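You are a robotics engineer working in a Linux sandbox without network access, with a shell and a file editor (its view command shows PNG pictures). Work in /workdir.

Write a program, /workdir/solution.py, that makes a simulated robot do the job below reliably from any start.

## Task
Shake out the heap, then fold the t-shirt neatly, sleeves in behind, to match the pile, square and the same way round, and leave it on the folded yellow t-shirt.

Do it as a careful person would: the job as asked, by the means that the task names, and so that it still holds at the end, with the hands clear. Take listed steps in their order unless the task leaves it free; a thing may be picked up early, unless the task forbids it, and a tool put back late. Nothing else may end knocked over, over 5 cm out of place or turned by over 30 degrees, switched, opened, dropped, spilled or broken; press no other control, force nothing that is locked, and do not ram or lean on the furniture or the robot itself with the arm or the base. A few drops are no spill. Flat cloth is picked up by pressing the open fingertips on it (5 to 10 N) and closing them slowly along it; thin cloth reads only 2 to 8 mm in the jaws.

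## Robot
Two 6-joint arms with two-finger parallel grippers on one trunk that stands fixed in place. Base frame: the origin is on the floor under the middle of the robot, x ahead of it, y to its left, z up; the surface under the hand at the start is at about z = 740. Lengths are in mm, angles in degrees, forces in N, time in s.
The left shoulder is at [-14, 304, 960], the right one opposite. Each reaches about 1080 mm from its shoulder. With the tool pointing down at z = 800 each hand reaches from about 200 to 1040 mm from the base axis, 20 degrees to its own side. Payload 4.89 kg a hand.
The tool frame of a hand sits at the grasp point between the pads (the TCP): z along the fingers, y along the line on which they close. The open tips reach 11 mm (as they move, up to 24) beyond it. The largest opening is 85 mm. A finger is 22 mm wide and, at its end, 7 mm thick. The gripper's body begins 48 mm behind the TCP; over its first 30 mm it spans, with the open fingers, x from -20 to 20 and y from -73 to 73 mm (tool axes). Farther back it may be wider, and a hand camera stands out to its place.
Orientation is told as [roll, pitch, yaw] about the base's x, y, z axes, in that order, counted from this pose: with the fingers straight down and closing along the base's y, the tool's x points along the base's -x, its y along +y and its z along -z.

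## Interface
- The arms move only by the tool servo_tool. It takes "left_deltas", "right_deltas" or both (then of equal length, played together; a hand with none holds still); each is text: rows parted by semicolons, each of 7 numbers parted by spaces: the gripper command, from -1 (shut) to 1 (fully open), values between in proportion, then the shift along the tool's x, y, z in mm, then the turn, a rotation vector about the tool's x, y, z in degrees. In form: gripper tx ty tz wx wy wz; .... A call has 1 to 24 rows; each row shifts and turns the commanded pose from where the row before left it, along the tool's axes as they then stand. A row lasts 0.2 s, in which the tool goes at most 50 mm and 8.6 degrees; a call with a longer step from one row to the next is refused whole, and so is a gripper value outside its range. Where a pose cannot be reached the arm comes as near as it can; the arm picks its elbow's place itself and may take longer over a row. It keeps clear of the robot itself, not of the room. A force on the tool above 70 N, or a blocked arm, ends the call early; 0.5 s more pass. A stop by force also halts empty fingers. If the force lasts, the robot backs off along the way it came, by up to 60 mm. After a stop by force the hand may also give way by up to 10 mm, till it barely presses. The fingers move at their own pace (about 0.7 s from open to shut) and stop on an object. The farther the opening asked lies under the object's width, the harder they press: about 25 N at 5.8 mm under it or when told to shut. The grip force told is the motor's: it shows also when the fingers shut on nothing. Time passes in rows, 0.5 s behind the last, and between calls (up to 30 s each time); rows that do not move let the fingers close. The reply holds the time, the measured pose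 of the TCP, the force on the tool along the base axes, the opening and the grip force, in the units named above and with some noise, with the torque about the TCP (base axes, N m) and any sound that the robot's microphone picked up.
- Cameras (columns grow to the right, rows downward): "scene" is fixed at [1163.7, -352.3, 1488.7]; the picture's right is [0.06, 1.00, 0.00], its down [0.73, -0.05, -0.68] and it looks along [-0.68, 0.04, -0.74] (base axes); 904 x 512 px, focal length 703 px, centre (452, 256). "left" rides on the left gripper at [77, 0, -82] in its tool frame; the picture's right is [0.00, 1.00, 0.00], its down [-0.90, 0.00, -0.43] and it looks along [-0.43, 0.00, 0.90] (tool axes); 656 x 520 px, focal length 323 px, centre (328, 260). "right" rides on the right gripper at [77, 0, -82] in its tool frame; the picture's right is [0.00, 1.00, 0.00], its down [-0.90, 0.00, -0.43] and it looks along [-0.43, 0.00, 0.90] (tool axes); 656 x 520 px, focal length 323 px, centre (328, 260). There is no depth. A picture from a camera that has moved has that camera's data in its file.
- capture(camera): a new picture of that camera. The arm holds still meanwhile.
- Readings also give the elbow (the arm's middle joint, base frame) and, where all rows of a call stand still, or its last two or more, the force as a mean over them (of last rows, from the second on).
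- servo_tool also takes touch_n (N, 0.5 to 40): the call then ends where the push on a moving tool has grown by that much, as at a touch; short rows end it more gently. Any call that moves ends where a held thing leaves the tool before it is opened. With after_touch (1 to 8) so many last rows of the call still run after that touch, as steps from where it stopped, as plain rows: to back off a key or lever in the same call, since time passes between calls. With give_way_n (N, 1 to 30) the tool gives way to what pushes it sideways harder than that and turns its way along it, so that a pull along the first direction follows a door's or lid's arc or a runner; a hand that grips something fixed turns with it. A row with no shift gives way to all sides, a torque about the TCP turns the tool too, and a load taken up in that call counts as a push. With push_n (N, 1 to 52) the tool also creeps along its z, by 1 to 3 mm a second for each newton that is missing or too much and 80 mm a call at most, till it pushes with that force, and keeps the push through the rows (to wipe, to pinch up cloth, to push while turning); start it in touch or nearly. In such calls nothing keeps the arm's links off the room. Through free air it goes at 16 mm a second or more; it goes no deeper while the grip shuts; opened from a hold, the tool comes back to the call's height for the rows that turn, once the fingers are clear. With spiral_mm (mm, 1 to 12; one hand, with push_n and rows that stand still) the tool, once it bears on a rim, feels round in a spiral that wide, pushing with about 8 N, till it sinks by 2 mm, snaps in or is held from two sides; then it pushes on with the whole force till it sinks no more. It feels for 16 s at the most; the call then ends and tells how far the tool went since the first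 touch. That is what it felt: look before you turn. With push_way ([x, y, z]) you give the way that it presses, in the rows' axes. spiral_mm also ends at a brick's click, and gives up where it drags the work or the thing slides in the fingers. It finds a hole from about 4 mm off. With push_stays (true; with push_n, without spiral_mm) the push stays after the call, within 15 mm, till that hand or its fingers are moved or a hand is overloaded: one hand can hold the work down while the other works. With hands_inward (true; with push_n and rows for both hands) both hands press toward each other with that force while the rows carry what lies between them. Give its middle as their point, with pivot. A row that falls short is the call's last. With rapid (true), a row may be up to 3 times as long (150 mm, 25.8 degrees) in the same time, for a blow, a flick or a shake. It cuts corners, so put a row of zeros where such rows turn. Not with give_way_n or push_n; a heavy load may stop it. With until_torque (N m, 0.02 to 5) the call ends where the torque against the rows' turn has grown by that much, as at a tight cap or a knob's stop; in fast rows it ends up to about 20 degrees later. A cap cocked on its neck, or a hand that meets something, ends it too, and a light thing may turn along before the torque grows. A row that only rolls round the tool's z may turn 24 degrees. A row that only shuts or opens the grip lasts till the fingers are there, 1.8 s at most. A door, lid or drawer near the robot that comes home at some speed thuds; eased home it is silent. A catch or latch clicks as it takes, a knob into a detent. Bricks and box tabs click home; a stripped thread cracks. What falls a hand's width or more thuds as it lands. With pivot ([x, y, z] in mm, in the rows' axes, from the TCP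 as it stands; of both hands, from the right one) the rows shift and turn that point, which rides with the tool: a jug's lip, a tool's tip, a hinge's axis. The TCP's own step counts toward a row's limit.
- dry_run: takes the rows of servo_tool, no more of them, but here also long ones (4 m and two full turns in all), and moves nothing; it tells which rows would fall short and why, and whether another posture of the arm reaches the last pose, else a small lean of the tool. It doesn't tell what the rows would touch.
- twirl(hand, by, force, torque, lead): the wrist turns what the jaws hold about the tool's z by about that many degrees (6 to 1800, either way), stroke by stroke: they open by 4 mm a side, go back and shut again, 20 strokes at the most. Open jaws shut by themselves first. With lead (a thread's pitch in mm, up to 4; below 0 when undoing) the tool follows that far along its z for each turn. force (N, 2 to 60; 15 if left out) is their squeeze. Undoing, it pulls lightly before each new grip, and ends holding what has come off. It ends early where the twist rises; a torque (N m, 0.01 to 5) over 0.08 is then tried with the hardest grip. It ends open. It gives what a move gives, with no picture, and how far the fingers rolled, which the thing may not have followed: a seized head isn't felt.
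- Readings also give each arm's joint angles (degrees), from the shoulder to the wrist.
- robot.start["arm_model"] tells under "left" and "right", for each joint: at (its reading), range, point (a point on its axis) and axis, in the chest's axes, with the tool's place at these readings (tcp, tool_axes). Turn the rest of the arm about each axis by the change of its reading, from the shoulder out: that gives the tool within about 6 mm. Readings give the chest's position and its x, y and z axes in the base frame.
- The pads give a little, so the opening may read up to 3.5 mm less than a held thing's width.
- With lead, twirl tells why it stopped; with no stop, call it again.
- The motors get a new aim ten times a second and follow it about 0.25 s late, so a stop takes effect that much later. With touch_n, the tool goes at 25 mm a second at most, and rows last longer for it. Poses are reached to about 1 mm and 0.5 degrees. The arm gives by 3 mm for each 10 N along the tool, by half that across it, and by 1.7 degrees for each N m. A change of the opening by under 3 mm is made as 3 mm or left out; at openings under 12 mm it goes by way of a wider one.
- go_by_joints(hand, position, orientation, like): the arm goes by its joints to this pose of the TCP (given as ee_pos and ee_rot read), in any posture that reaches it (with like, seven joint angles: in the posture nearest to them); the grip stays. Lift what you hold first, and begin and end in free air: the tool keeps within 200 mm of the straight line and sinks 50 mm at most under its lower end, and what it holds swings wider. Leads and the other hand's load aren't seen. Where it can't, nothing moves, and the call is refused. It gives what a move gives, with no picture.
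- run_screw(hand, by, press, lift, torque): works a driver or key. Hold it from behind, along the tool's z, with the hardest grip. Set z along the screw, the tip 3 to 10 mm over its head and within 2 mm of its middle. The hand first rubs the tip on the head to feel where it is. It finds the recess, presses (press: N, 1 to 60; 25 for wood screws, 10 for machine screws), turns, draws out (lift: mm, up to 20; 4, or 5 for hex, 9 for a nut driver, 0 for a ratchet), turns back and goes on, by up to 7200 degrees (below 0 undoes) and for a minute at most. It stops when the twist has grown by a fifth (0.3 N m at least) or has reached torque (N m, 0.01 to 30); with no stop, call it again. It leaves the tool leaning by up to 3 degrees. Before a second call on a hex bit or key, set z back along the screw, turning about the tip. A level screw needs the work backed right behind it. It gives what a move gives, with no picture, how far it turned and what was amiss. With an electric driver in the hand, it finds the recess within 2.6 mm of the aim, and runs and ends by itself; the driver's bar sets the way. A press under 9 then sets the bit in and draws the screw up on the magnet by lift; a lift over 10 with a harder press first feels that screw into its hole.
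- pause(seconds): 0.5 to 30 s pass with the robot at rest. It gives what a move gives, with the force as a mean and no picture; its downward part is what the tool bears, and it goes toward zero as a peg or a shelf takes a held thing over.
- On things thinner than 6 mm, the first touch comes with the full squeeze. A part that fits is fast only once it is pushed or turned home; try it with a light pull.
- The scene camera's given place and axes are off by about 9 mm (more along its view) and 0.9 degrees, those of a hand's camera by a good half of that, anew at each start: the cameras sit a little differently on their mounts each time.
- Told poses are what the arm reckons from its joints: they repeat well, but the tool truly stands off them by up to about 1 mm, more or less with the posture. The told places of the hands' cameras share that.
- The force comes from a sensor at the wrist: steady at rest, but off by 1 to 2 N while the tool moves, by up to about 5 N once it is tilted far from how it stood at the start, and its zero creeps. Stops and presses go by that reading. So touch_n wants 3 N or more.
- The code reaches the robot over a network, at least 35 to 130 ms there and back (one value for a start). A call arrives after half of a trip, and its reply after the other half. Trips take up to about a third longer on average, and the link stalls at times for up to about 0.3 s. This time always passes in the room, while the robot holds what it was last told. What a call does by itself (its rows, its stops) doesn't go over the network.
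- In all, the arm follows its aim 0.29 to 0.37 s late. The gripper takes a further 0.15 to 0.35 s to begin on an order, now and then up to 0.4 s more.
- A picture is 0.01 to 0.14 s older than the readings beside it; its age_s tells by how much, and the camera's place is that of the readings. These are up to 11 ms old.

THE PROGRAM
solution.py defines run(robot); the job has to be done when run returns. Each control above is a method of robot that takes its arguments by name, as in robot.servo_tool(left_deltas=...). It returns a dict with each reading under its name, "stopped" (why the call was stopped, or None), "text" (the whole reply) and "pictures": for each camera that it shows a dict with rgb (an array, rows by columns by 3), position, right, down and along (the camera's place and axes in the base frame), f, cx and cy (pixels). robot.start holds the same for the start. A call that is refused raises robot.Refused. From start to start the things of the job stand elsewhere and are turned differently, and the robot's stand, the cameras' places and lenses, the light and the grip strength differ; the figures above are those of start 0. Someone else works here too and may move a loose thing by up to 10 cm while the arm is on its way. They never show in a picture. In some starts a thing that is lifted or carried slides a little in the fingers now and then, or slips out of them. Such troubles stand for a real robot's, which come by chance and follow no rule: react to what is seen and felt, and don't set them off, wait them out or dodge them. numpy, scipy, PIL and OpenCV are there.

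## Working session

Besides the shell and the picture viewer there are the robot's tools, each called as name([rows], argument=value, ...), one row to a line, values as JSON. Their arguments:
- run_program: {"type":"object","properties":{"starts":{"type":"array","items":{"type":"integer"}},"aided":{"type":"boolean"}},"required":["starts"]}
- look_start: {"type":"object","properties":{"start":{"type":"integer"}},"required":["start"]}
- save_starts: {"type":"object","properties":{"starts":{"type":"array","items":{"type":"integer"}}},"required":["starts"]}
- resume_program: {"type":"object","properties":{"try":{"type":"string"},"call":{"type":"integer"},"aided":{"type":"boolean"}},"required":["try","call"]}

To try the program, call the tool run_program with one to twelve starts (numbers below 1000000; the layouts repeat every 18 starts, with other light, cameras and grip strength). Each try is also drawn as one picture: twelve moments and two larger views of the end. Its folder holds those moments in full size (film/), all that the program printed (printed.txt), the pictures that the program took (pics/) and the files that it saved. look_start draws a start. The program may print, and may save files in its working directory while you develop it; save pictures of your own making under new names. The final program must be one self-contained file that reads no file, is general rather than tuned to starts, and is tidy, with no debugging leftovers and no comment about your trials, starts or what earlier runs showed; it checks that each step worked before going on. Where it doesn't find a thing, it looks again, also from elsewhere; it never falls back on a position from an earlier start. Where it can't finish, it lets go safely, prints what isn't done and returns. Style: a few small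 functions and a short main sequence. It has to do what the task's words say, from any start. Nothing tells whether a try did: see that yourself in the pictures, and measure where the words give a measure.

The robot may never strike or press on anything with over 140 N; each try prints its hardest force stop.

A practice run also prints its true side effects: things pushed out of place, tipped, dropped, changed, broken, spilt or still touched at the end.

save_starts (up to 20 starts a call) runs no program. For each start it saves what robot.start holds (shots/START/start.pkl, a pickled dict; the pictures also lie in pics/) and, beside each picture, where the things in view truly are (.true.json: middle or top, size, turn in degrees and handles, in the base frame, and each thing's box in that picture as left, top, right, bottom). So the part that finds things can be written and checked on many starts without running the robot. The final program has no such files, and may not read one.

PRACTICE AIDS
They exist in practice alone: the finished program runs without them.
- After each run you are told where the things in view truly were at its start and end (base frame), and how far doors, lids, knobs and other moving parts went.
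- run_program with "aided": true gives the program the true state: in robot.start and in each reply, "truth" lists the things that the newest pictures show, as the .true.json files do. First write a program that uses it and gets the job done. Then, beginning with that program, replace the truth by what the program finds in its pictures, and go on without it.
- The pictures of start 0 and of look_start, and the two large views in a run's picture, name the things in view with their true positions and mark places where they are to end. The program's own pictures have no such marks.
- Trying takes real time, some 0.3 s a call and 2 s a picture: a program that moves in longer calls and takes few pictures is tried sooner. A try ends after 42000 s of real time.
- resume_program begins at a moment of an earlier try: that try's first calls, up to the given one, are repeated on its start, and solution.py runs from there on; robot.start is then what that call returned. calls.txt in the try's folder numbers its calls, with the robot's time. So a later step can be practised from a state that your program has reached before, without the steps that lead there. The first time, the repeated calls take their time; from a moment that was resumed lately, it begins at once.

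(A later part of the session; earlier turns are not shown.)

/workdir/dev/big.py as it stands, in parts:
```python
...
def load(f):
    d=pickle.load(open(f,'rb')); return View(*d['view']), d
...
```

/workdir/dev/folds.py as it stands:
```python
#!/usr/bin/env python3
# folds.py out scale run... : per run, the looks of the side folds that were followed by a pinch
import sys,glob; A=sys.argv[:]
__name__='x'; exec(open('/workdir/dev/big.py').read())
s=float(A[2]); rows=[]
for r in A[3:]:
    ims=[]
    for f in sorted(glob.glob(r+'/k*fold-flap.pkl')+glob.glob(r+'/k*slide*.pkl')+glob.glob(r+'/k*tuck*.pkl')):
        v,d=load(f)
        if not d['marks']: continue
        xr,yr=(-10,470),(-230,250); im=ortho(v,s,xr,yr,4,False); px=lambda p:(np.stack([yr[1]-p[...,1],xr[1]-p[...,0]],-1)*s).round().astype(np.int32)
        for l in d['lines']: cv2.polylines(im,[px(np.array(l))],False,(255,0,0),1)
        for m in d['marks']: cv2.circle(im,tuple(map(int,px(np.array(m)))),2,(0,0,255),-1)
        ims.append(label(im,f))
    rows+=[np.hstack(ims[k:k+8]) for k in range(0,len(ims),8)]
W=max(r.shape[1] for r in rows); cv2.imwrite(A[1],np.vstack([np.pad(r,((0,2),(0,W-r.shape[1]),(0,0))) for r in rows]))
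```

View /workdir/dev/v.png

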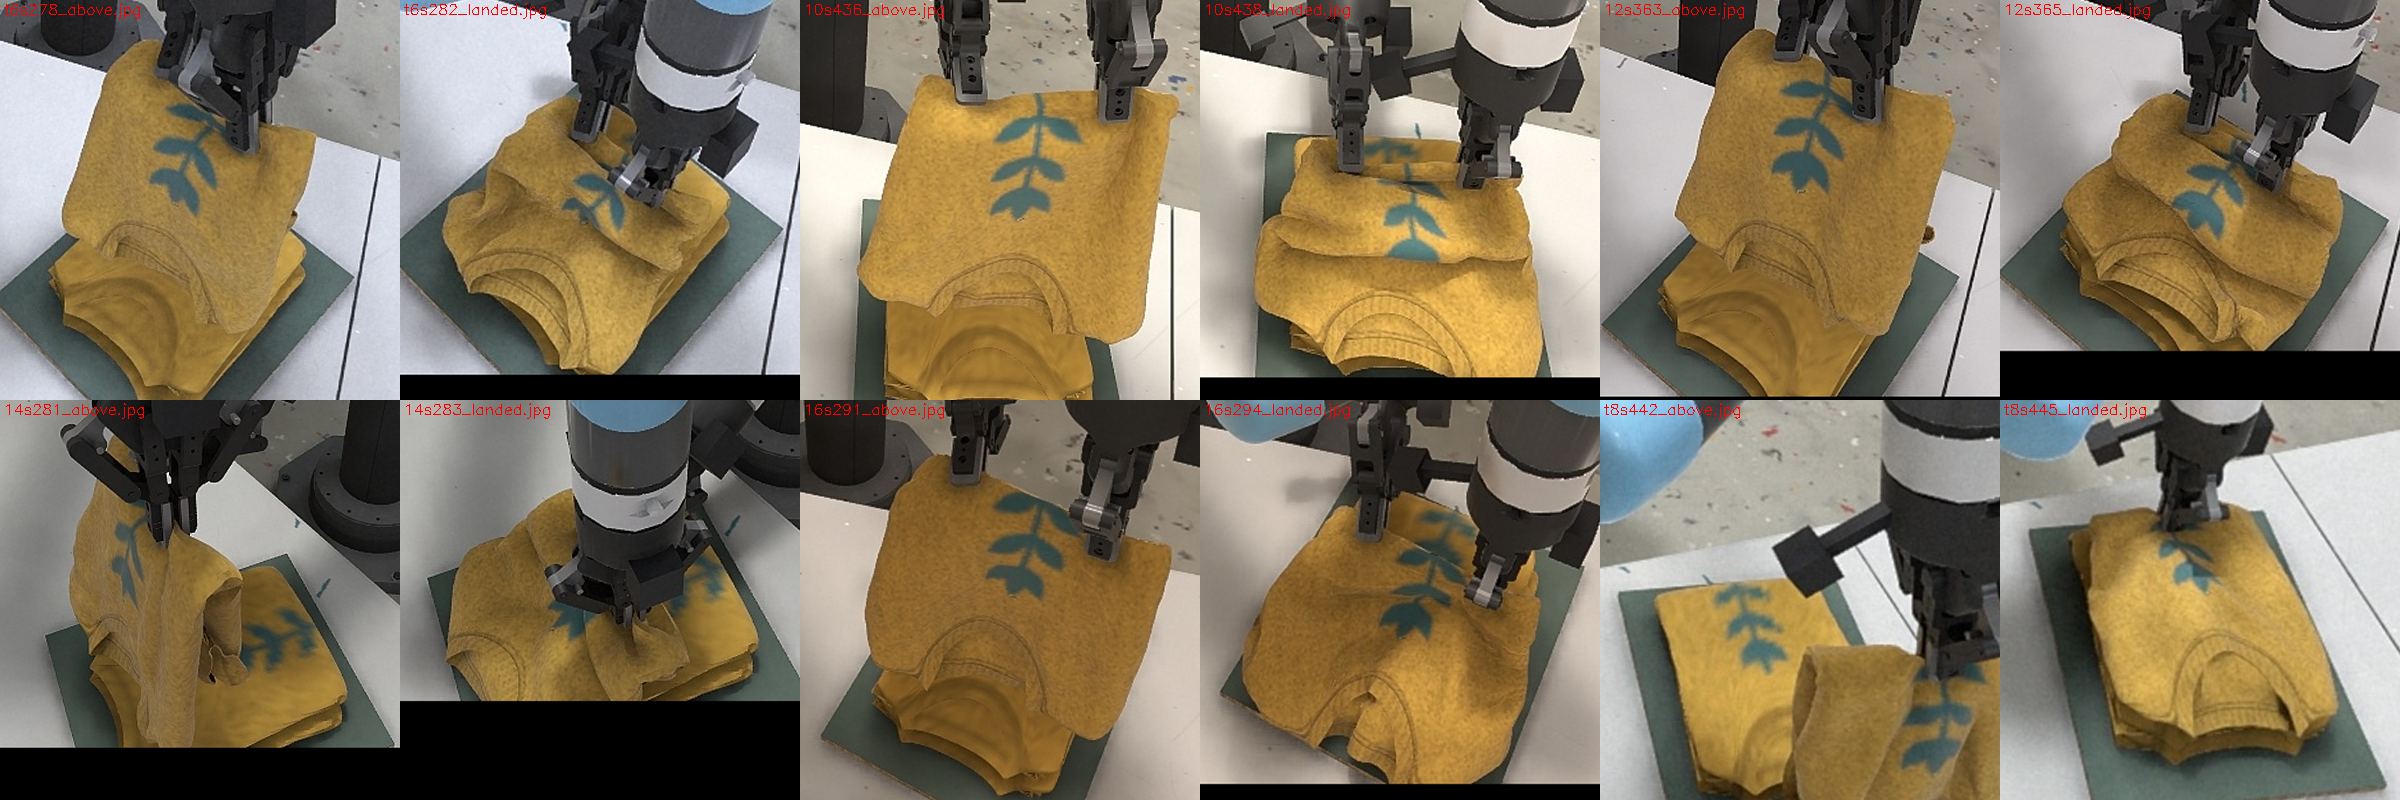

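View /workdir/dev/v2.png

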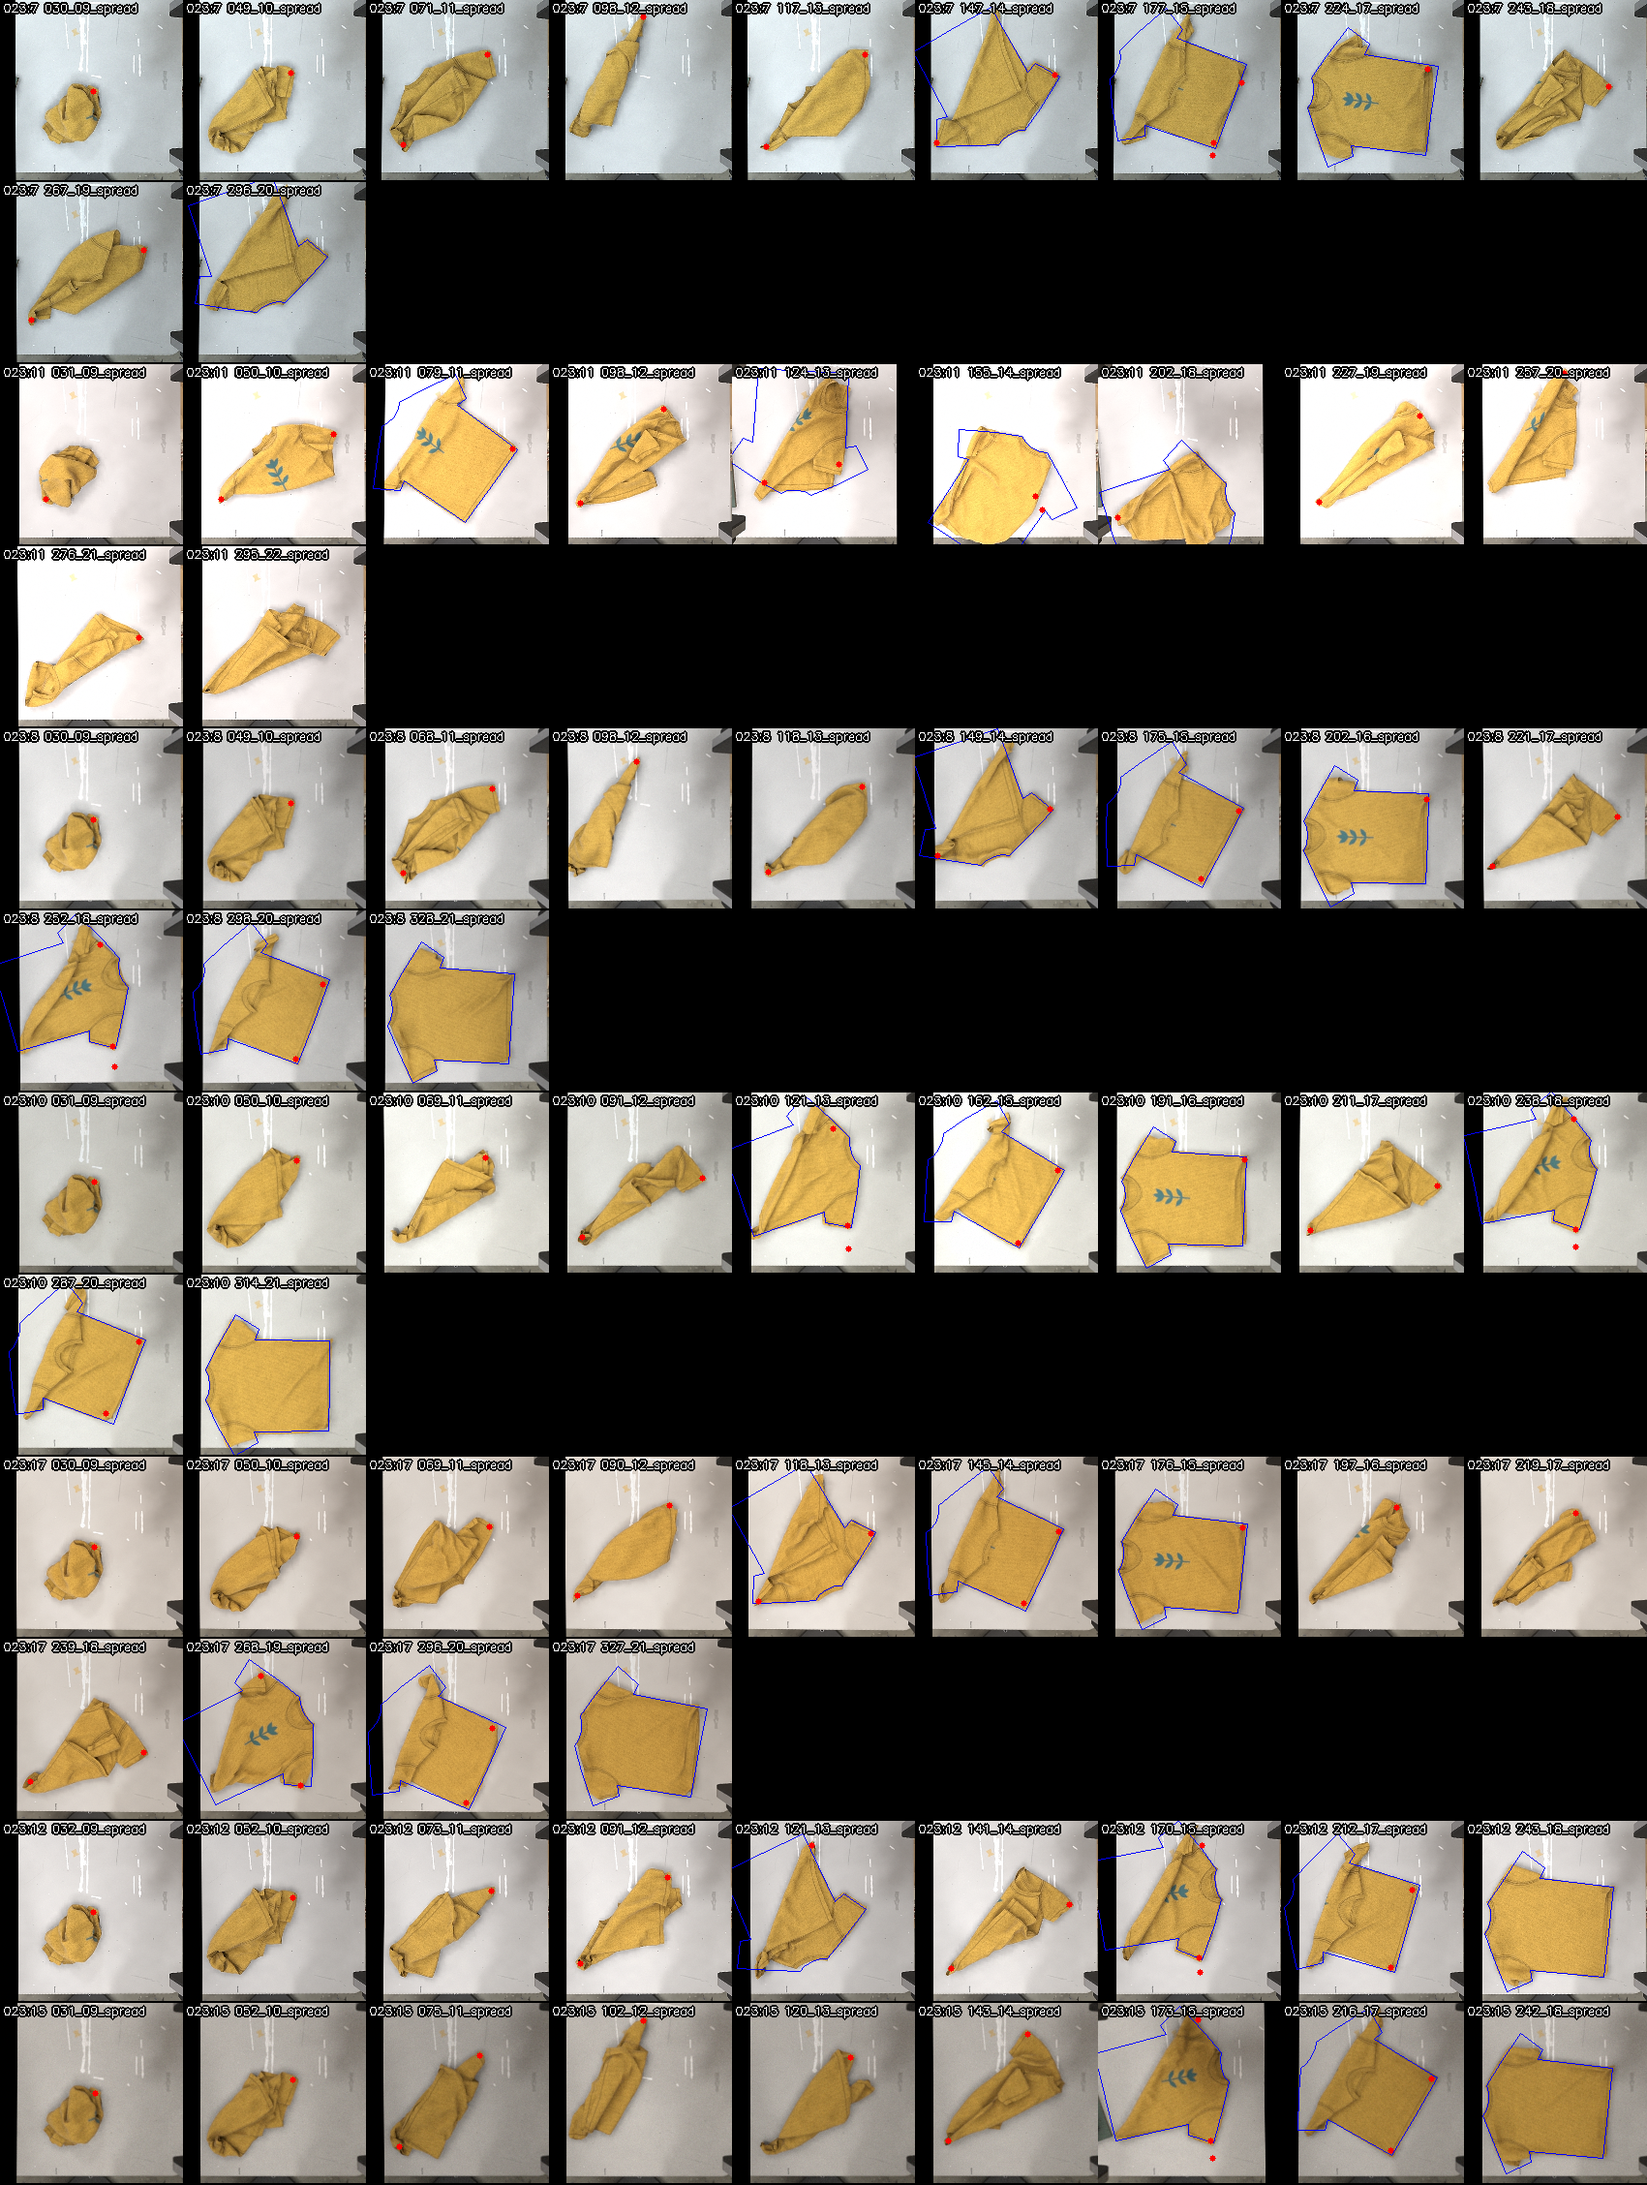

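```bash
cd /workdir && cat src/b_shirt.py src/c_look.py dev/hook.py
```

```text
# ---------------------------------------------------------------- the shirt's cut
# Half of its outline when flat: u across from the middle, v up from the hem; each edge has a name.
CUT = [((0, 0), "hem"), ((155, 0), "side"), ((159, 256), "sleeve"), ((195, 245), "sleeve"), ((243, 325), "arm"),
       ((132, 386), "top"), ((52, 425), "top"), ((30, 415), "top"), ((0, 411), None)]
HALF_BODY, LENGTH = 158.0, 425.0


def cut_samples(spacing=8.0):
    """Points along the flat outline, with their outward normals and the names of their edges."""
    points, normals, names = [], [], []
    for (start, name), (end, _) in zip(CUT, CUT[1:]):
        edge = np.subtract(end, start)
        count = int(round(np.linalg.norm(edge) / spacing))
        for side in (-1, 1):
            points += [(start + edge * (k + 0.5) / count) * (side, 1) for k in range(count)]
            normals += [unit([edge[1] * side, -edge[0]])] * count
            names += [name] * count
    return np.array(points), np.array(normals), np.array(names)


CUT_POINTS, CUT_NORMALS, CUT_NAMES = cut_samples()
CUT_WEIGHTS = np.array([{"sleeve": 0.4, "arm": 0.6, "top": 1.5}.get(name, 1.0) for name in CUT_NAMES])
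CUT_POLYGON = np.array([p for p, _ in CUT] + [(-u, v) for (u, v), _ in CUT[-2:0:-1]], float)
CUT_MIDDLE = np.array([0.0, 220.0])


class Shirt:
    """The cloth on the map, with the flat cut laid over it where their edges agree best;
    room tells where the fingers may go, and collar the way in which the collar is expected, if any."""

    def __init__(self, mask, printed, room, collar):
        self.mask, self.printed, self.edge, self.collar = mask, printed & mask, outline(mask), collar
        self.area, self.middle = area(mask), middle_of(mask)
        self.depth = cv2.GaussianBlur(distance_from(mask) - distance_from(~mask), (0, 0), 1.5)
        self.slope = np.gradient(self.depth, CELL)
        self.grippable = MAP_POINTS[mask & room] if (mask & room).any() else MAP_POINTS[mask]
        self.pose = max((self.refine(pose) for pose in self.guesses()), key=self.merit)
        self.shape = self.own(self.edge)
        self.neckline = self.shape[(abs(self.shape[:, 0]) < 72) & (self.shape[:, 1] > CUT_MIDDLE[1])]

    @property
    def up(self):
        return way(self.pose[2] + 90)

    def place(self, points, pose=None):
        """From the cut's coordinates to the map."""
        pose = self.pose if pose is None else pose
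        return (np.asarray(points, float) - CUT_MIDDLE) @ turn_z(pose[2])[:2, :2].T + pose[:2]

    def own(self, points):
        """From the map to the cut's coordinates."""
        return (np.asarray(points, float) - self.pose[:2]) @ turn_z(self.pose[2])[:2, :2] + CUT_MIDDLE

    def guesses(self, coarse=3, reach=55):
        """The few poses of the cut that match a coarse map best."""
        size = CELL * coarse
        cells = cv2.blur(self.mask.astype(np.float32), (coarse, coarse))[::coarse, ::coarse]
        kernel = np.zeros((2 * reach + 1,) * 2, np.float32)
        for sign in (-1, 1):
            spots = np.round((CUT_POINTS - CUT_MIDDLE + sign * 7 * CUT_NORMALS) / size).astype(int) + reach
            np.add.at(kernel, tuple(spots.T), -sign * CUT_WEIGHTS)
        inside = np.round((CUT_POLYGON - CUT_MIDDLE) / size + reach).astype(np.int32)[:, ::-1]
        kernel = cv2.GaussianBlur(kernel, (0, 0), 0.9) + cv2.fillPoly(np.zeros_like(kernel), [inside], 0.025)
        found = []
        for angle in range(0, 360, 5):
            turned = cv2.warpAffine(kernel, cv2.getRotationMatrix2D((reach, reach), angle, 1.0), kernel.shape)
            _, score, _, (col, row) = cv2.minMaxLoc(cv2.filter2D(cells, -1, turned, borderType=cv2.BORDER_CONSTANT))
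            found.append((score, (*from_cells([row * coarse, col * coarse]), angle)))
        peaks = [f for k, f in enumerate(found) if f[0] >= max(found[k - 1][0], found[(k + 1) % len(found)][0])]
        return [np.array(pose, float) for _, pose in sorted(peaks, reverse=True)[:5]]

    def misfit(self, pose):
        """Per sample of the cut: how far it lies outside the cloth's edge, and whether that edge runs its way."""
        gap, sx, sy = (values_at(field, self.place(CUT_POINTS, pose)) for field in (self.depth, *self.slope))
        normals = CUT_NORMALS @ turn_z(pose[2])[:2, :2].T
        return gap, sx * normals[:, 0] + sy * normals[:, 1] > 0.7 * np.hypot(sx, sy)

    def refine(self, pose):
        gap, parallel = self.misfit(pose)
        weights = CUT_WEIGHTS * (parallel & (abs(gap) < 25))
        return least_squares(lambda p: np.r_[weights * self.misfit(p)[0], 0.05 * (p - pose)], pose,
                             loss="cauchy", f_scale=5.0, max_nfev=12).x

    def merit(self, pose):
        gap, parallel = self.misfit(pose)
        stray = area(self.mask & ~fill(self.place(CUT_POLYGON, pose)))
        return (CUT_WEIGHTS * parallel * np.exp(-(gap / 9) ** 2)).sum() - stray / 1000 + 25 * way(pose[2] + 90) @ self.collar

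    def follow(self, now):
        """Shift the cut till its neckline lies on the edge of the cloth as it is now."""
        self.pose[:2] += least_squares(lambda shift: values_at(now.depth, self.place(self.neckline) + shift), (0.0, 0.0),
                                       loss="soft_l1", f_scale=3.0).x

    def shows(self, name, within=11.0):
        """The share of this edge of the cut that is an edge of the cloth, on the worse side."""
        gap, parallel = self.misfit(self.pose)
        agrees = parallel & (abs(gap) < within)
        return min(agrees[(CUT_NAMES == name) & (CUT_POINTS[:, 0] * side > 0)].mean() for side in (-1, 1))

    def shows_hem(self):
        hem, side = self.shows("hem", 16), self.shows("side", 16)
        return self.area > 85000 and side >= 0.3 and (hem >= 0.4 or side >= 0.6 and self.shows("top") < 0.3)

    def shows_neck(self):
        return self.area > 115000 or self.area > 68000 and self.shows("top") >= 0.55

    def shows_front(self):
        """While the hem lies open, a turned-over collar may show a little of the print on the back."""
        return area(self.printed) > (250 if self.shows_hem() else 30)

    def lies_flat(self):
        length, width = np.ptp(extent(self.shape, 1, (-25, 25))), np.ptp(extent(self.shape, 0, (130, 220)))
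        return self.area > 118000 and self.shows("top", 14) >= 0.5 and length > LENGTH - 42 and width > 2 * HALF_BODY - 25

    def farthest(self, point):
        return self.edge[np.argmax(np.linalg.norm(self.edge - point, axis=1))]

    def corner_near(self, point, outward):
        """The point of the outline, about here, that sticks out most this way."""
        beyond = np.maximum(np.linalg.norm(self.edge - point, axis=1) - 45, 0)
        return self.edge[np.argmax(self.edge @ outward - 2 * beyond)]

    def inward(self, tip):
        return unit(middle_of(self.mask & (np.linalg.norm(MAP_POINTS - tip, axis=-1) < 35)) - tip)

    def hem_corners(self):
        return [self.corner_near(p, unit(p - self.place((0, HALF_BODY)))) for p in self.place([(-HALF_BODY, 0), (HALF_BODY, 0)])]

    def sleeve_tips(self):
        return [self.corner_near(self.place((side * 225, 320)), side * way(self.pose[2])) for side in (-1, 1)]


# ---------------------------------------------------------------- looking around
FAST = 100.0
RIM = 5.0  # the table's rounded edge
PARK = (np.array([-130.0, 200.0, 260.0]), tool(-10, 25), OPEN)
SEARCH = [(220, 300), (220, 450), (380, 200), (250, -100)]


def look_down(a, centre, height, yaw=None):
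    """A picture by the right hand from straight above this place, with the left hand out of the way."""
    yaw = yaw or np.copysign(90.0, a.yaw("right"))
    spot, rotation = np.asarray(centre) + 62 * way(yaw), tool(yaw, -11)
    while not a.reaches("right", at(spot, height), rotation):
        spot, height = spot - 3 * unit(spot - a.base("right")[:2]), max(height - 10, 320)
    rise = {h: (a.pos(h) + UP * max(0, 110 - a.pos(h)[2]),) for h in HANDS}
    goal = {"right": (at(spot, height), rotation, OPEN), "left": PARK, "step": FAST}
    if a.go(rise, goal, step=50):
        a.must(goal)
    return a.look()


def feel(a, xy, start, lowest):
    """The height at which the right hand's fingertips touch something here."""
    rotation = a.pose("right", at(xy, start + 40), a.yaw("right"))[1]
    behind = 6 * np.hypot(*rotation[2, :2]) * UP - tip_reach(SHUT) * rotation[:, 2]
    a.must({"right": (at(xy, start + 60) + behind, rotation, SHUT), "step": FAST}, {"right": (at(xy, start) + behind,), "step": 30})
    if not a.go({"right": (at(xy, lowest) + behind,)}, step=5, touch_n=4):
        raise Trouble("the fingers felt no surface")
    level = (a.pos("right") - behind)[2]
    a.must({"right": (at(xy, start + 60) + behind, None, OPEN)})
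    return level


def table_edge(view, angles, offsets, blur):
    """The line beyond which the view turns light: the length of it that shows, its normal's heading, its distance."""
    shade = np.log(cv2.GaussianBlur(view.rgb.min(-1).astype(np.float32), (0, 0), 1.0) + 10)
    along, found = np.arange(-700, 700, 10.0), []
    for angle in angles:
        grid = offsets[:, None, None] * way(angle) + along[:, None] * way(angle + 90)
        near, far = (view.sample(shade, grid + side * blur * way(angle), 0, np.nan) for side in (-1, 1))
        length = 10 * np.clip(np.nan_to_num(far - near) / 0.3, -1, 1).sum(1)
        found.append((length.max(), angle, offsets[length.argmax()]))
    return max(found)


def set_frame(a, angle, offset):
    corner = a.origin + a.axes @ at((offset + RIM) * way(angle), 0)
    a.axes = a.axes @ turn_z(angle)
    a.origin = a.axes @ (corner @ a.axes * (1, 0, 1))


def centre_lens(a, centre):
    """Two pictures from one place, half a turn apart, show how far the camera is off on its mount."""
    views = [look_down(a, centre, 420, yaw) for yaw in (-90, 90)]
    near = np.linalg.norm(MAP_POINTS - centre, axis=-1) < 200
    parts = [blobs(colour_maps(view, 20)[0] & near, 3000) for view in views]
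    if all(parts):
        error = (middle_of(parts[1][0]) - middle_of(parts[0][0])) / 2
        if np.linalg.norm(error) < 20:
            a.lens_shift = a.lens_shift - at(error, 0) @ views[1].axes


def find_table(a):
    """Lay the frame along the table's near edge and on its top."""
    for yaw in (0, -45, 45):
        a.must({"right": (at(a.pos("right"), max(a.pos("right")[2], 340)), tool(yaw))})
        length, angle, offset = table_edge(a.look(), np.arange(-80, 80, 1.0), np.arange(300, 800, 4.0), 6)
        if length > 200:
            break
    else:
        raise Trouble("the table's edge is not in view")
    set_frame(a, angle, offset)
    parts = blobs(colour_maps(a.look(), 20)[0], 3000)
    centre_lens(a, min(map(middle_of, parts), key=lambda p: abs(p[1]), default=np.array([220.0, 0.0])))
    view = a.look()
    cloth, _, board = colour_maps(view)
    bare = MAP_POINTS[(distance_from(cloth | board) > 70) & (MAP_POINTS[..., 0] > 150)]
    set_frame(a, *table_edge(view, np.arange(-3, 3, 0.1), np.arange(-30, 30, 1.0), 1)[1:])
    a.origin = a.origin + UP * feel(a, bare[np.argmin(np.linalg.norm(bare - (300, 0), axis=1))], 30, -30)


def see_pile(a, places, top):
    """The folded cloth on the green board; its collar lies opposite the print."""
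    places = [np.array(place, float) for place in places]
    for _ in range(len(places) + 3):
        cloth, printed, board = colour_maps(look_down(a, places[0], 400, -90), top - 10)
        parts = [part for part in blobs(cloth, 8000) if area(board & (distance_from(part) < 20)) > 1500]
        if not parts:
            places = places[1:] + places[:1]
        elif np.linalg.norm(middle_of(parts[0]) - places[0]) > 30:
            places.insert(0, middle_of(parts[0]))
        else:
            printed &= parts[0]
            pile = Stack(parts[0], printed, middle_of(parts[0]) - middle_of(printed) if printed.any() else (1, 0))
            pile.top = top
            return pile
    raise Trouble("the pile is not in view")


def find_pile(a):
    pile = see_pile(a, SEARCH, 50)
    return see_pile(a, [pile.centre], feel(a, pile.centre, 110, 0))


def see_shirt(a, pile, centre=(300, -25), height=480, collar=(0, 0)):
    """The cloth that lies on the table beside the pile."""
    for place, z in ((centre, height), ((200, 100), 480), ((400, -150), 480)):
        cloth, printed, _ = colour_maps(look_down(a, place, z))
        parts = blobs(cloth & beside(pile), 3000)
        if parts:
            return Shirt(parts[0], printed, (MAP_POINTS[..., 0] >= 18) & (distance_from(pile.mask) > 60), collar)
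    raise Trouble("the t-shirt is not on the table")


def beside(pile):
    """The map without the pile and what it hides."""
    return (distance_from(pile.mask) > 16) & (MAP_POINTS[..., 1] < pile.centre[1] - 70)


# ---- development only
import pickle, time, sys, traceback
LOG = open('log.txt', 'w', buffering=1)
def log(*x): print(*x, file=LOG)
np.set_printoptions(precision=1, suppress=True, linewidth=200)
T0 = time.time(); S = dict(n=0, rec=None, file=None, a=None, truth=None)
class Late(BaseException): pass
def callers():
    f, out = sys._getframe(2), []
    while f: out.append(f.f_code.co_name); f = f.f_back
    return out
def say(a, tag):
    log('%-14s #%d t=%.1f wall=%.0f' % (tag, a.robot.n, a.state['clock'], time.time() - T0), *['| %s %s F%s w%.1f' % (h[0], np.round(a.pos(h)), np.array(a.state[h + '_contact_force']) @ a.axes, a.width(h)) for h in HANDS])
def truth(a):
    for t in S['truth'] or []:
        if 'printed' in t['name']:
            log('      TRUE hem', np.round(a.local(t['own_corners'][:2])).tolist(), 'slv', np.round(a.local(t['own_corners'][2:])).tolist(), 'neck', np.round(a.local(t['neck'])).tolist(), 'open', t['lies_open'], 'top', round(t['top_z'] - a.origin[2]))
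            p = [p for p in S['truth'] if p['name'] == 'yellow pile']
            if p and np.linalg.norm(np.subtract(p[0]['top'], t['centre'])[:2]) < 160:
                th = wrap(p[0]['yaw'] + 135, 180) - 45; own = lambda q: np.round((np.array(q) - p[0]['top']) @ turn_z(th)).astype(int).tolist()
                log('      ONPILE hem', own(t['own_corners'][:2]), 'slv', own(t['own_corners'][2:]), 'neck', own(t['neck']), 'corners', own(t['corners']), 'thick', t['top_z'] - p[0]['top'][2])
def dump(): pickle.dump(S['rec'], open(S['file'], 'wb'))
def mark(marks=(), lines=()): S['rec']['marks'] += list(marks); S['rec']['lines'] += list(lines); dump()
def peek(a, tag):
    r = a.robot.capture(camera='scene'); say(a, tag); truth(a); cv2.imwrite('s%03d_%s.jpg' % (a.state['clock'], tag), r['pictures']['scene']['rgb'][..., ::-1])
class Spy:
    def __init__(s, robot): s.r = robot; s.start = robot.start; s.Refused = robot.Refused; s.n = 0; s.t = robot.start['clock']
    def __getattr__(s, name):
        def call(**kw):
            s.n += 1; r = getattr(s.r, name)(**kw)
            if name == 'capture': S['truth'] = r.get('truth'); return r
            if name == 'dry_run':
                if 'fall short' in r['text']: log('   #%d DRY' % s.n, r['text'][:300])
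                return r
            extra = [l for l in r.get('text', '').split('\n') if not l.startswith(('clock', 'left_', 'right_', 'left joints', 'right joints', 'chest', 'picture')) and l.strip()]
            rows = max([len(v.split(';')) for k, v in kw.items() if k.endswith('deltas')] + [0])
            if (r.get('stopped') or extra or r['clock'] - s.t > rows * 0.2 + 2.5) and 'changed by as much' not in str(r.get('stopped')):
                log('   #%d' % s.n, name, callers()[1:4], 'rows', rows, 'took %.1f' % (r['clock'] - s.t), 'STOP' if r.get('stopped') else '', ' / '.join(extra)[:300] or r.get('stopped') or '')
            s.t = r.get('clock', s.t); return r
        return call
def wrapf(owner, name, before=None, after=None):
    get, put = (owner.__getitem__, owner.__setitem__) if isinstance(owner, dict) else (lambda n: getattr(owner, n), lambda n, f: setattr(owner, n, f))
    inner = get(name)
    def hooked(*x, **k):
        if before: before(*x, **k)
        r = inner(*x, **k)
        if after: after(r, *x, **k)
        return r
    put(name, hooked)
def _look(view, a):
    name = next(n for n in callers() if n not in ('hooked', 'look_down', 'see_shirt', 'see_again', 'see_folded', '<listcomp>', 'see_pile'))
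    S['n'] += 1; S['file'] = 'k%03d_%02d_%s.pkl' % (a.state['clock'], S['n'], name.replace('_', '-'))
    S['rec'] = {'marks': [], 'lines': [], 'view': (view.rgb, view.origin, view.axes, view.f, view.centre), 'frame': (a.origin, a.axes), 'truth': S['truth'], 'pos': {h: a.pos(h) for h in HANDS}, 'rot': {h: a.rot(h) for h in HANDS}, 'clock': a.state['clock'], 'call': a.robot.n, 'lens': a.lens_shift}
    dump(); say(a, 'look ' + name); truth(a)
def _shirt(s, a, *x, **k):
    if 'spread' in callers() or 'fold' == callers()[1]:
        log('SHIRT A%.0f hem%.1f side%.1f top%.2f' % (s.area / 1000, s.shows('hem'), s.shows('side'), s.shows('top')), 'UP%d' % area(s.printed) * bool(s.printed.any()), 'HEM' * bool(s.shows_hem()), 'NECK' * bool(s.shows_neck()), 'FLAT' * bool(s.lies_flat()))
        if s.area > 70000: mark(lines=[s.place(np.r_[CUT_POLYGON, CUT_POLYGON[:1]])])
        if 'spread' in callers() and a.state['clock'] > S['deadline'] and not s.lies_flat() and not s.shows_hem(): raise Late
def _stack(_, s, *x):
    log('STACK', callers()[1:4], s.centre, round(heading(s.ahead), 1), s.size, 'out %.0f' % s.sticks_out(), 'print', area(s.printed), s.own(middle_of(s.printed)) if s.printed.any() else '', 'W', *[extent(s.edge, 0, (v - 5, v + 5)).round().astype(int) for v in np.linspace(-1, 1, 5) * (s.size[1] / 2 - 30) - 8])
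    mark(lines=[s.place(np.array([(1, 1), (1, -1), (-1, -1), (-1, 1), (1, 1)]) * s.size / 2)])
def _trouble(self, *x): Exception.__init__(self, *x); log('TROUBLE', type(self).__name__, *x, [n for n in callers() if n != 'hooked'][:4]); say(S['a'], 'trouble')
def _must(_, a, *stops, **k):
    if 'put_on_pile' in callers()[1:3] and callers()[1] != 'pinch':
        if k.get('step') in (35, 149): peek(a, {35: 'above', 149: 'landed'}[k['step']])
        else: say(a, 'put')
def _neat(ok, a, pile):
    log('NEAT', ok); peek(a, 'done')
    for d in ((70, -70), (-70, 70)): look_down(a, pile.centre + d, 380, -90)
G = globals(); Trouble.__init__ = _trouble
wrapf(Arms, '__init__', after=lambda _, a, r: S.update(a=a)); wrapf(Arms, 'look', after=_look); wrapf(Arms, 'go', after=_must); wrapf(Stack, '__init__', after=_stack)
wrapf(G, 'see_shirt', after=_shirt); wrapf(G, 'lies_neatly', after=_neat)
wrapf(G, 'pinch', lambda a, picks, *x, **k: mark([p[0] for p in picks.values()]), lambda _, a, *x, **k: say(a, 'pinched'))
wrapf(G, 'fold_over', lambda a, edge, goal, *x: mark([edge, goal]))
wrapf(G, 'see_again', after=lambda now, a, pile, flat: (log('pose', flat.pose, 'widths', [extent(flat.own(now.edge), 0, (v - 5, v + 5)).round().tolist() for v in (30, 110, 190, 300, 380)]), mark(lines=[flat.place([(s * 90, -20), (s * 90, 450)]) for s in (-1, 1)])))
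wrapf(G, 'feel', after=lambda z, a, *x: log('felt', x, z))
wrapf(G, 'find_table', after=lambda _, a: log('FRAME', heading(a.axes[:, 0]), a.origin @ a.axes, 'lens', a.lens_shift))
wrapf(Hold, 'stretch_and_shake', after=lambda _, h, *x: say(h.a, 'taut %.0f' % h.span)); wrapf(Hold, 'lay', lambda h, *x: log('lay', x))
KEYS = {(1164, -352): 0, (1032, -130): 1, (741, 300): 2, (1006, -540): 3, (1053, -514): 4, (789, 331): 5, (1158, -554): 6, (931, 207): 7, (836, -784): 8, (725, -909): 9, (1143, -616): 10, (1272, -522): 11, (1213, -544): 12, (1180, -9): 13, (1224, -219): 14, (962, 271): 15, (1060, -595): 16, (1493, -104): 17}
def lane(robot):
    p = robot.start['pictures']['scene']['position']
    return min(KEYS.items(), key=lambda k: abs(k[0][0] - p[0]) + abs(k[0][1] - p[1]))[1]
def setup(robot): pass
_run = run
def run(robot):
    S['deadline'] = robot.start['clock'] + 290
    try:
        setup(robot); _run(Spy(robot))
    except BaseException as e:
        log(traceback.format_exc()); print('EXC', repr(e)[:150])
```

```bash
cd /workdir && for s in 6 8 10 12 14 16; do echo == $s; grep -h "STACK \['see_folded\|size" runs/023_start$s/log.txt | cut -c1-200 | tail -6; done; grep -h VARIANT runs/022_start{0,1,2,3,4,5,6,7,8,9,10,11}/log.txt; cat dev/done.py; ls dev
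```

```text
== 6
STACK ['see_folded', 'slide_nearer', 'until_gripped'] [220.9  -3.2] 91.6 [164.2 428.9] out 6 print 0.0  W [-66  60] [-79  79] [-83  83] [-78  80] [-74  87]
STACK ['see_folded', 'fold_in_half', 'until_gripped'] [159.9  -8.4] 91.4 [165.1 427. ] out 5 print 0.0  W [-71  58] [-77  79] [-84  84] [-78  80] [-76  86]
STACK ['see_folded', 'see_packet', 'put_on_pile'] [161.   10.2] -88.6 [170.9 231.8] out 7 print 1832.0 [ -7.4 -43.2] W [-90  91] [-87  90] [-85  85] [-80  83] [-82  67]
== 8
STACK ['see_folded', 'slide_nearer', 'until_gripped'] [232.8  -5.4] 85.8 [165.  427.7] out 2 print 0.0  W [-75  67] [-80  76] [-83  84] [-83  79] [-77  73]
STACK ['see_folded', 'fold_in_half', 'until_gripped'] [159.4  -5.9] 89.5 [163.2 420.8] out 7 print 0.0  W [-79  61] [-79  75] [-82  85] [-82  79] [-82  72]
STACK ['see_folded', 'see_packet', 'put_one'] [162.9   7.9] -103.4 [168.8 223.8] out 4 print 1324.0 [ -1.2 -51. ] W [-88  88] [-87  84] [-84  85] [-81  83] [-83  73]
== 10
STACK ['see_folded', 'slide_nearer', 'until_gripped'] [204.6 -14.8] 93.5 [194. 428.] out 10 print 0.0  W [-85  77] [-87  91] [-96  97] [-101  101] [-95 106]
STACK ['see_folded', 'fold_in_half', 'until_gripped'] [155.4 -18.3] 92.1 [196.7 428.1] out 12 print 0.0  W [-84  75] [-85  90] [-98  98] [-100  102] [-95 105]
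STACK ['see_folded', 'see_packet', 'put_on_pile'] [160.9   5.2] -91.9 [202.2 242.6] out 10 print 1672.0 [ -5.6 -42.2] W [-105  100] [-102  101] [-101  107] [-98  96] [-100  102]
== 12
STACK ['see_folded', 'slide_nearer', 'until_gripped'] [232.6  -8.3] 79.1 [189.6 431.9] out 8 print 0.0  W [-74  89] [-84  90] [-95  94] [-94  97] [-89  83]
STACK ['see_folded', 'fold_in_half', 'until_gripped'] [161.7  -3.3] 92.4 [181.  427.3] out 9 print 0.0  W [-91  70] [-81  79] [-90  90] [-95  93] [-88  83]
STACK ['see_folded', 'see_packet', 'put_on_pile'] [157.5   8.6] -87.4 [191.  246.2] out 3 print 1684.0 [ -1.7 -42.1] W [-98  98] [-97  94] [-95  94] [-89  95] [-85  74]
== 14
STACK ['see_folded', 'slide_nearer', 'until_gripped'] [233.   -3.4] 85.3 [186.6 432.5] out 7 print 0.0  W [-81  95] [-86  96] [-95  90] [-91  95] [-77  99]
STACK ['see_folded', 'fold_in_half', 'until_gripped'] [157.  -3.] 90.0 [190. 430.] out 4 print 0.0  W [-83  89] [-85  91] [-97  94] [-92  95] [-85  95]
STACK ['see_folded', 'see_packet', 'put_on_pile'] [167.    9.9] -91.4 [200.9 242.1] out 7 print 1740.0 [ -1.5 -45.4] W [-107  107] [-103  103] [-100  101] [-93  97] [-92  85]
== 16
STACK ['see_folded', 'slide_nearer', 'until_gripped'] [217.4  -3.7] 85.7 [188.7 420.9] out 6 print 0.0  W [-75  91] [-85  84] [-94  94] [-98  93] [-87  95]
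STACK ['see_folded', 'fold_in_half', 'until_gripped'] [157.5  -1.9] 90.3 [189.  428.3] out 8 print 0.0  W [-83  82] [-81  85] [-93  94] [-97  95] [-87  98]
STACK ['see_folded', 'see_packet', 'put_on_pile'] [158.9   8.9] -85.3 [195.5 229.3] out 5 print 1276.0 [ -6.5 -64.6] W [-101   99] [-98 102] [-98  97] [-92  95] [-100   85]
VARIANT A 0
VARIANT B 1
VARIANT C 2
VARIANT D 0
VARIANT A 1
VARIANT B 2
VARIANT C 0
VARIANT D 1
VARIANT A 2
VARIANT B 0
VARIANT C 1
VARIANT D 2
#!/usr/bin/env python3
# done.py out cols pkl... : the pile from above with its true outline
__name__='x'; exec(open('/workdir/dev/big.py').read())
import glob,os
ims=[]
for f in sys.argv[3:]:
    v,d=load(f); o,ax=d['frame']; T={t['name']:t for t in d['truth'] or []}; p=T['yellow pile']; c=((np.array(p['top'])-o)@ax)[:2]; th=wrap(p['yaw']+135,180)
    h,sc=165,1.35; im=ortho(v,sc,(c[0]-h,c[0]+h),(c[1]-h,c[1]+h),60,False); px=lambda p:(np.stack([c[1]+h-p[...,1],c[0]+h-p[...,0]],-1)*sc).round().astype(np.int32)
    cv2.polylines(im,[px(c+np.array([(114.5,94.5),(114.5,-94.5),(-114.5,-94.5),(-114.5,94.5)])@np.array([way(th),way(th+90)]))],True,(255,0,0),1)
    ims.append(label(im[:445,:445].copy(),f))
cv2.imwrite(sys.argv[1],tile(ims,int(sys.argv[2])))
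b.sh
big.py
chain.py
coll.npy
coll.py
core.py
core_old.py
crop.py
dbg.py
done.py
e1.py
e2.py
e3.py
env.py
fake.py
fit.py
fk2.py
folds.py
guard.py
hook.py
keys.py
keys_out.py
kin.py
lib0.py
m.py
m0.png
m1.png
m2.png
mk.py
mont.py
p1.py
p2.py
p3.py
rows.py
sc.py
sc2.py
seq.py
shirt.py
sub.py
sum.sh
t1.py
t2.py
t3.py
t4.py
t5.py
t6.py
t7.py
top.png
top.py
v.png
v0.py
v1.py
v2.png
v3.png
wid.sh
x0.py
x1.py
x2.py
x3.py
```

```bash
cd /workdir && cat > dev/tr.py <<'E'
import pickle,glob,sys,numpy as np
for r in sys.argv[1:]:
    f=sorted(glob.glob(r+'/k*.pkl'))[-1]; d=pickle.load(open(f,'rb'))
    for t in d['truth'] or []:
        if 'printed' in t['name']: print(r[5:], {k:v for k,v in t.items() if k not in ('name','box','own_corners','corners','neck','camera')})
E
python3 dev/tr.py runs/023_start{6,8,10,12,14,16}; python3 - <<'E'
import pickle,glob
f=sorted(glob.glob('/workdir/runs/023_start6/k*.pkl'))[-1]; d=pickle.load(open(f,'rb'))
for t in d['truth']: print(t)
E
for s in 6 8 10 12 14 16; do echo == $s; grep -h "^pose" runs/023_start$s/log.txt; done; python3 dev/folds.py dev/v2.png 0.55 runs/022_start{0,4,1,5,9}
```

```text
023_start6 {'centre': [859.0, -278.0, 810.0], 'top_z': 835.0, 'lies_open': 0.27}
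023_start8 {'centre': [816.0, -269.0, 809.0], 'top_z': 834.0, 'lies_open': 0.25}
023_start10 {'centre': [819.0, -271.0, 806.0], 'top_z': 840.0, 'lies_open': 0.32}
023_start12 {'centre': [861.0, -256.0, 808.0], 'top_z': 839.0, 'lies_open': 0.28}
023_start14 {'centre': [849.0, -259.0, 808.0], 'top_z': 833.0, 'lies_open': 0.29}
023_start16 {'centre': [788.0, -273.0, 803.0], 'top_z': 832.0, 'lies_open': 0.3}
{'name': 'yellow pile', 'top': [870.0, -299.0, 791.0], 'size': [200.0, 200.0], 'yaw': -159.0}
{'name': 'yellow printed t-shirt', 'centre': [859.0, -278.0, 810.0], 'corners': [[750.0, -226.0, 798.0], [830.0, -417.0, 804.0], [989.0, -339.0, 787.0], [899.0, -158.0, 815.0]], 'top_z': 835.0, 'own_corners': [[915.0, -332.0, 792.0], [869.0, -330.0, 801.0], [861.0, -336.0, 800.0], [914.0, -251.0, 810.0]], 'lies_open': 0.27, 'neck': [917.0, -379.0, 792.0]}
{'name': 'folded yellow t-shirt', 'centre': [864.0, -296.0, 780.0], 'size': [189.0, 229.0, 21.0], 'yaw': -158.0, 'tilt': 0, 'foot_top_z': [770.0, 791.0]}
{'name': 'folded yellow t-shirt', 'centre': [874.0, -300.0, 759.0], 'size': [189.0, 229.0, 21.0], 'yaw': -160.0, 'tilt': 0, 'foot_top_z': [747.0, 771.0]}
{'name': 'stock board', 'centre': [870.0, -299.0, 744.0], 'size': [240.0, 280.0, 9.0], 'yaw': -159.0, 'tilt': 0, 'foot_top_z': [740.0, 749.0]}
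== 6
pose [225.1  15.  356.5] widths [[-149.0, 153.0], [-157.0, 156.0], [-160.0, 159.0], [-188.0, 202.0], [-162.0, 140.0]]
pose [219.9  11.4 356.5] widths [[-72.0, 152.0], [-80.0, 155.0], [-93.0, 158.0], [-183.0, 204.0], [-126.0, 140.0]]
pose [220.2  11.3 356.5] widths [[-72.0, 152.0], [-82.0, 155.0], [-89.0, 158.0], [-84.0, 203.0], [-84.0, 138.0]]
pose [227.5  -1.9 356.5] widths [[-59.0, 70.0], [-75.0, 78.0], [-86.0, 107.0], [-85.0, 183.0], [-87.0, 108.0]]
== 8
pose [231.7  11.1 356.7] widths [[-150.0, 149.0], [-156.0, 155.0], [-156.0, 156.0], [-228.0, 216.0], [-120.0, 148.0]]
pose [235.6   5.7 356.7] widths [[-145.0, 74.0], [-151.0, 76.0], [-154.0, 88.0], [-229.0, 185.0], [-122.0, 117.0]]
pose [232.1   8.2 356.7] widths [[-143.0, 79.0], [-148.0, 85.0], [-150.0, 88.0], [-226.0, 78.0], [-112.0, 73.0]]
pose [229.4   5.  356.7] widths [[-75.0, 69.0], [-78.0, 79.0], [-87.0, 85.0], [-182.0, 78.0], [-102.0, 76.0]]
== 10
pose [211.1   8.3  -0.1] widths [[-150.0, 156.0], [-163.0, 155.0], [-165.0, 158.0], [-195.0, 223.0], [-134.0, 155.0]]
pose [202.5   0.8  -0.1] widths [[-90.0, 152.0], [-88.0, 154.0], [-96.0, 158.0], [-181.0, 224.0], [-116.0, 152.0]]
pose [203.6   1.   -0.1] widths [[-92.0, 151.0], [-92.0, 153.0], [-102.0, 156.0], [-98.0, 223.0], [-79.0, 152.0]]
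pose [208.4  -4.5  -0.1] widths [[-83.0, 84.0], [-85.0, 90.0], [-97.0, 113.0], [-98.0, 213.0], [-83.0, 124.0]]
== 12
pose [233.8  10.9 353.5] widths [[-159.0, 154.0], [-158.0, 156.0], [-159.0, 158.0], [-218.0, 182.0], [-143.0, 161.0]]
pose [241.3   0.8 353.5] widths [[-153.0, 78.0], [-157.0, 82.0], [-161.0, 104.0], [-225.0, 171.0], [-157.0, 125.0]]
pose [241.7   1.3 353.5] widths [[-153.0, 79.0], [-157.0, 84.0], [-161.0, 90.0], [-226.0, 90.0], [-154.0, 84.0]]
pose [237.6  -1.2 353.5] widths [[-89.0, 71.0], [-92.0, 78.0], [-97.0, 86.0], [-192.0, 91.0], [-119.0, 85.0]]
== 14
pose [237.4  18.8 356.1] widths [[-156.0, 155.0], [-165.0, 159.0], [-165.0, 161.0], [-193.0, 245.0], [-154.0, 145.0]]
pose [233.2  15.3 356.1] widths [[-108.0, 151.0], [-100.0, 156.0], [-104.0, 159.0], [-184.0, 247.0], [-128.0, 140.0]]
pose [234.5  16.1 356.1] widths [[-109.0, 150.0], [-103.0, 155.0], [-106.0, 159.0], [-97.0, 245.0], [-86.0, 137.0]]
pose [239.3   2.  356.1] widths [[-97.0, 89.0], [-95.0, 85.0], [-101.0, 113.0], [-96.0, 196.0], [-86.0, 110.0]]
== 16
pose [214.5  10.4 356. ] widths [[-146.0, 153.0], [-153.0, 154.0], [-155.0, 155.0], [-181.0, 223.0], [-154.0, 143.0]]
pose [218.7   6.1 356. ] widths [[-142.0, 99.0], [-148.0, 89.0], [-153.0, 95.0], [-184.0, 184.0], [-154.0, 110.0]]
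pose [221.8   3.8 356. ] widths [[-144.0, 96.0], [-151.0, 88.0], [-156.0, 94.0], [-184.0, 91.0], [-160.0, 95.0]]
pose [219.6   1.4 356. ] widths [[-82.0, 86.0], [-84.0, 81.0], [-91.0, 91.0], [-179.0, 92.0], [-120.0, 96.0]]
```

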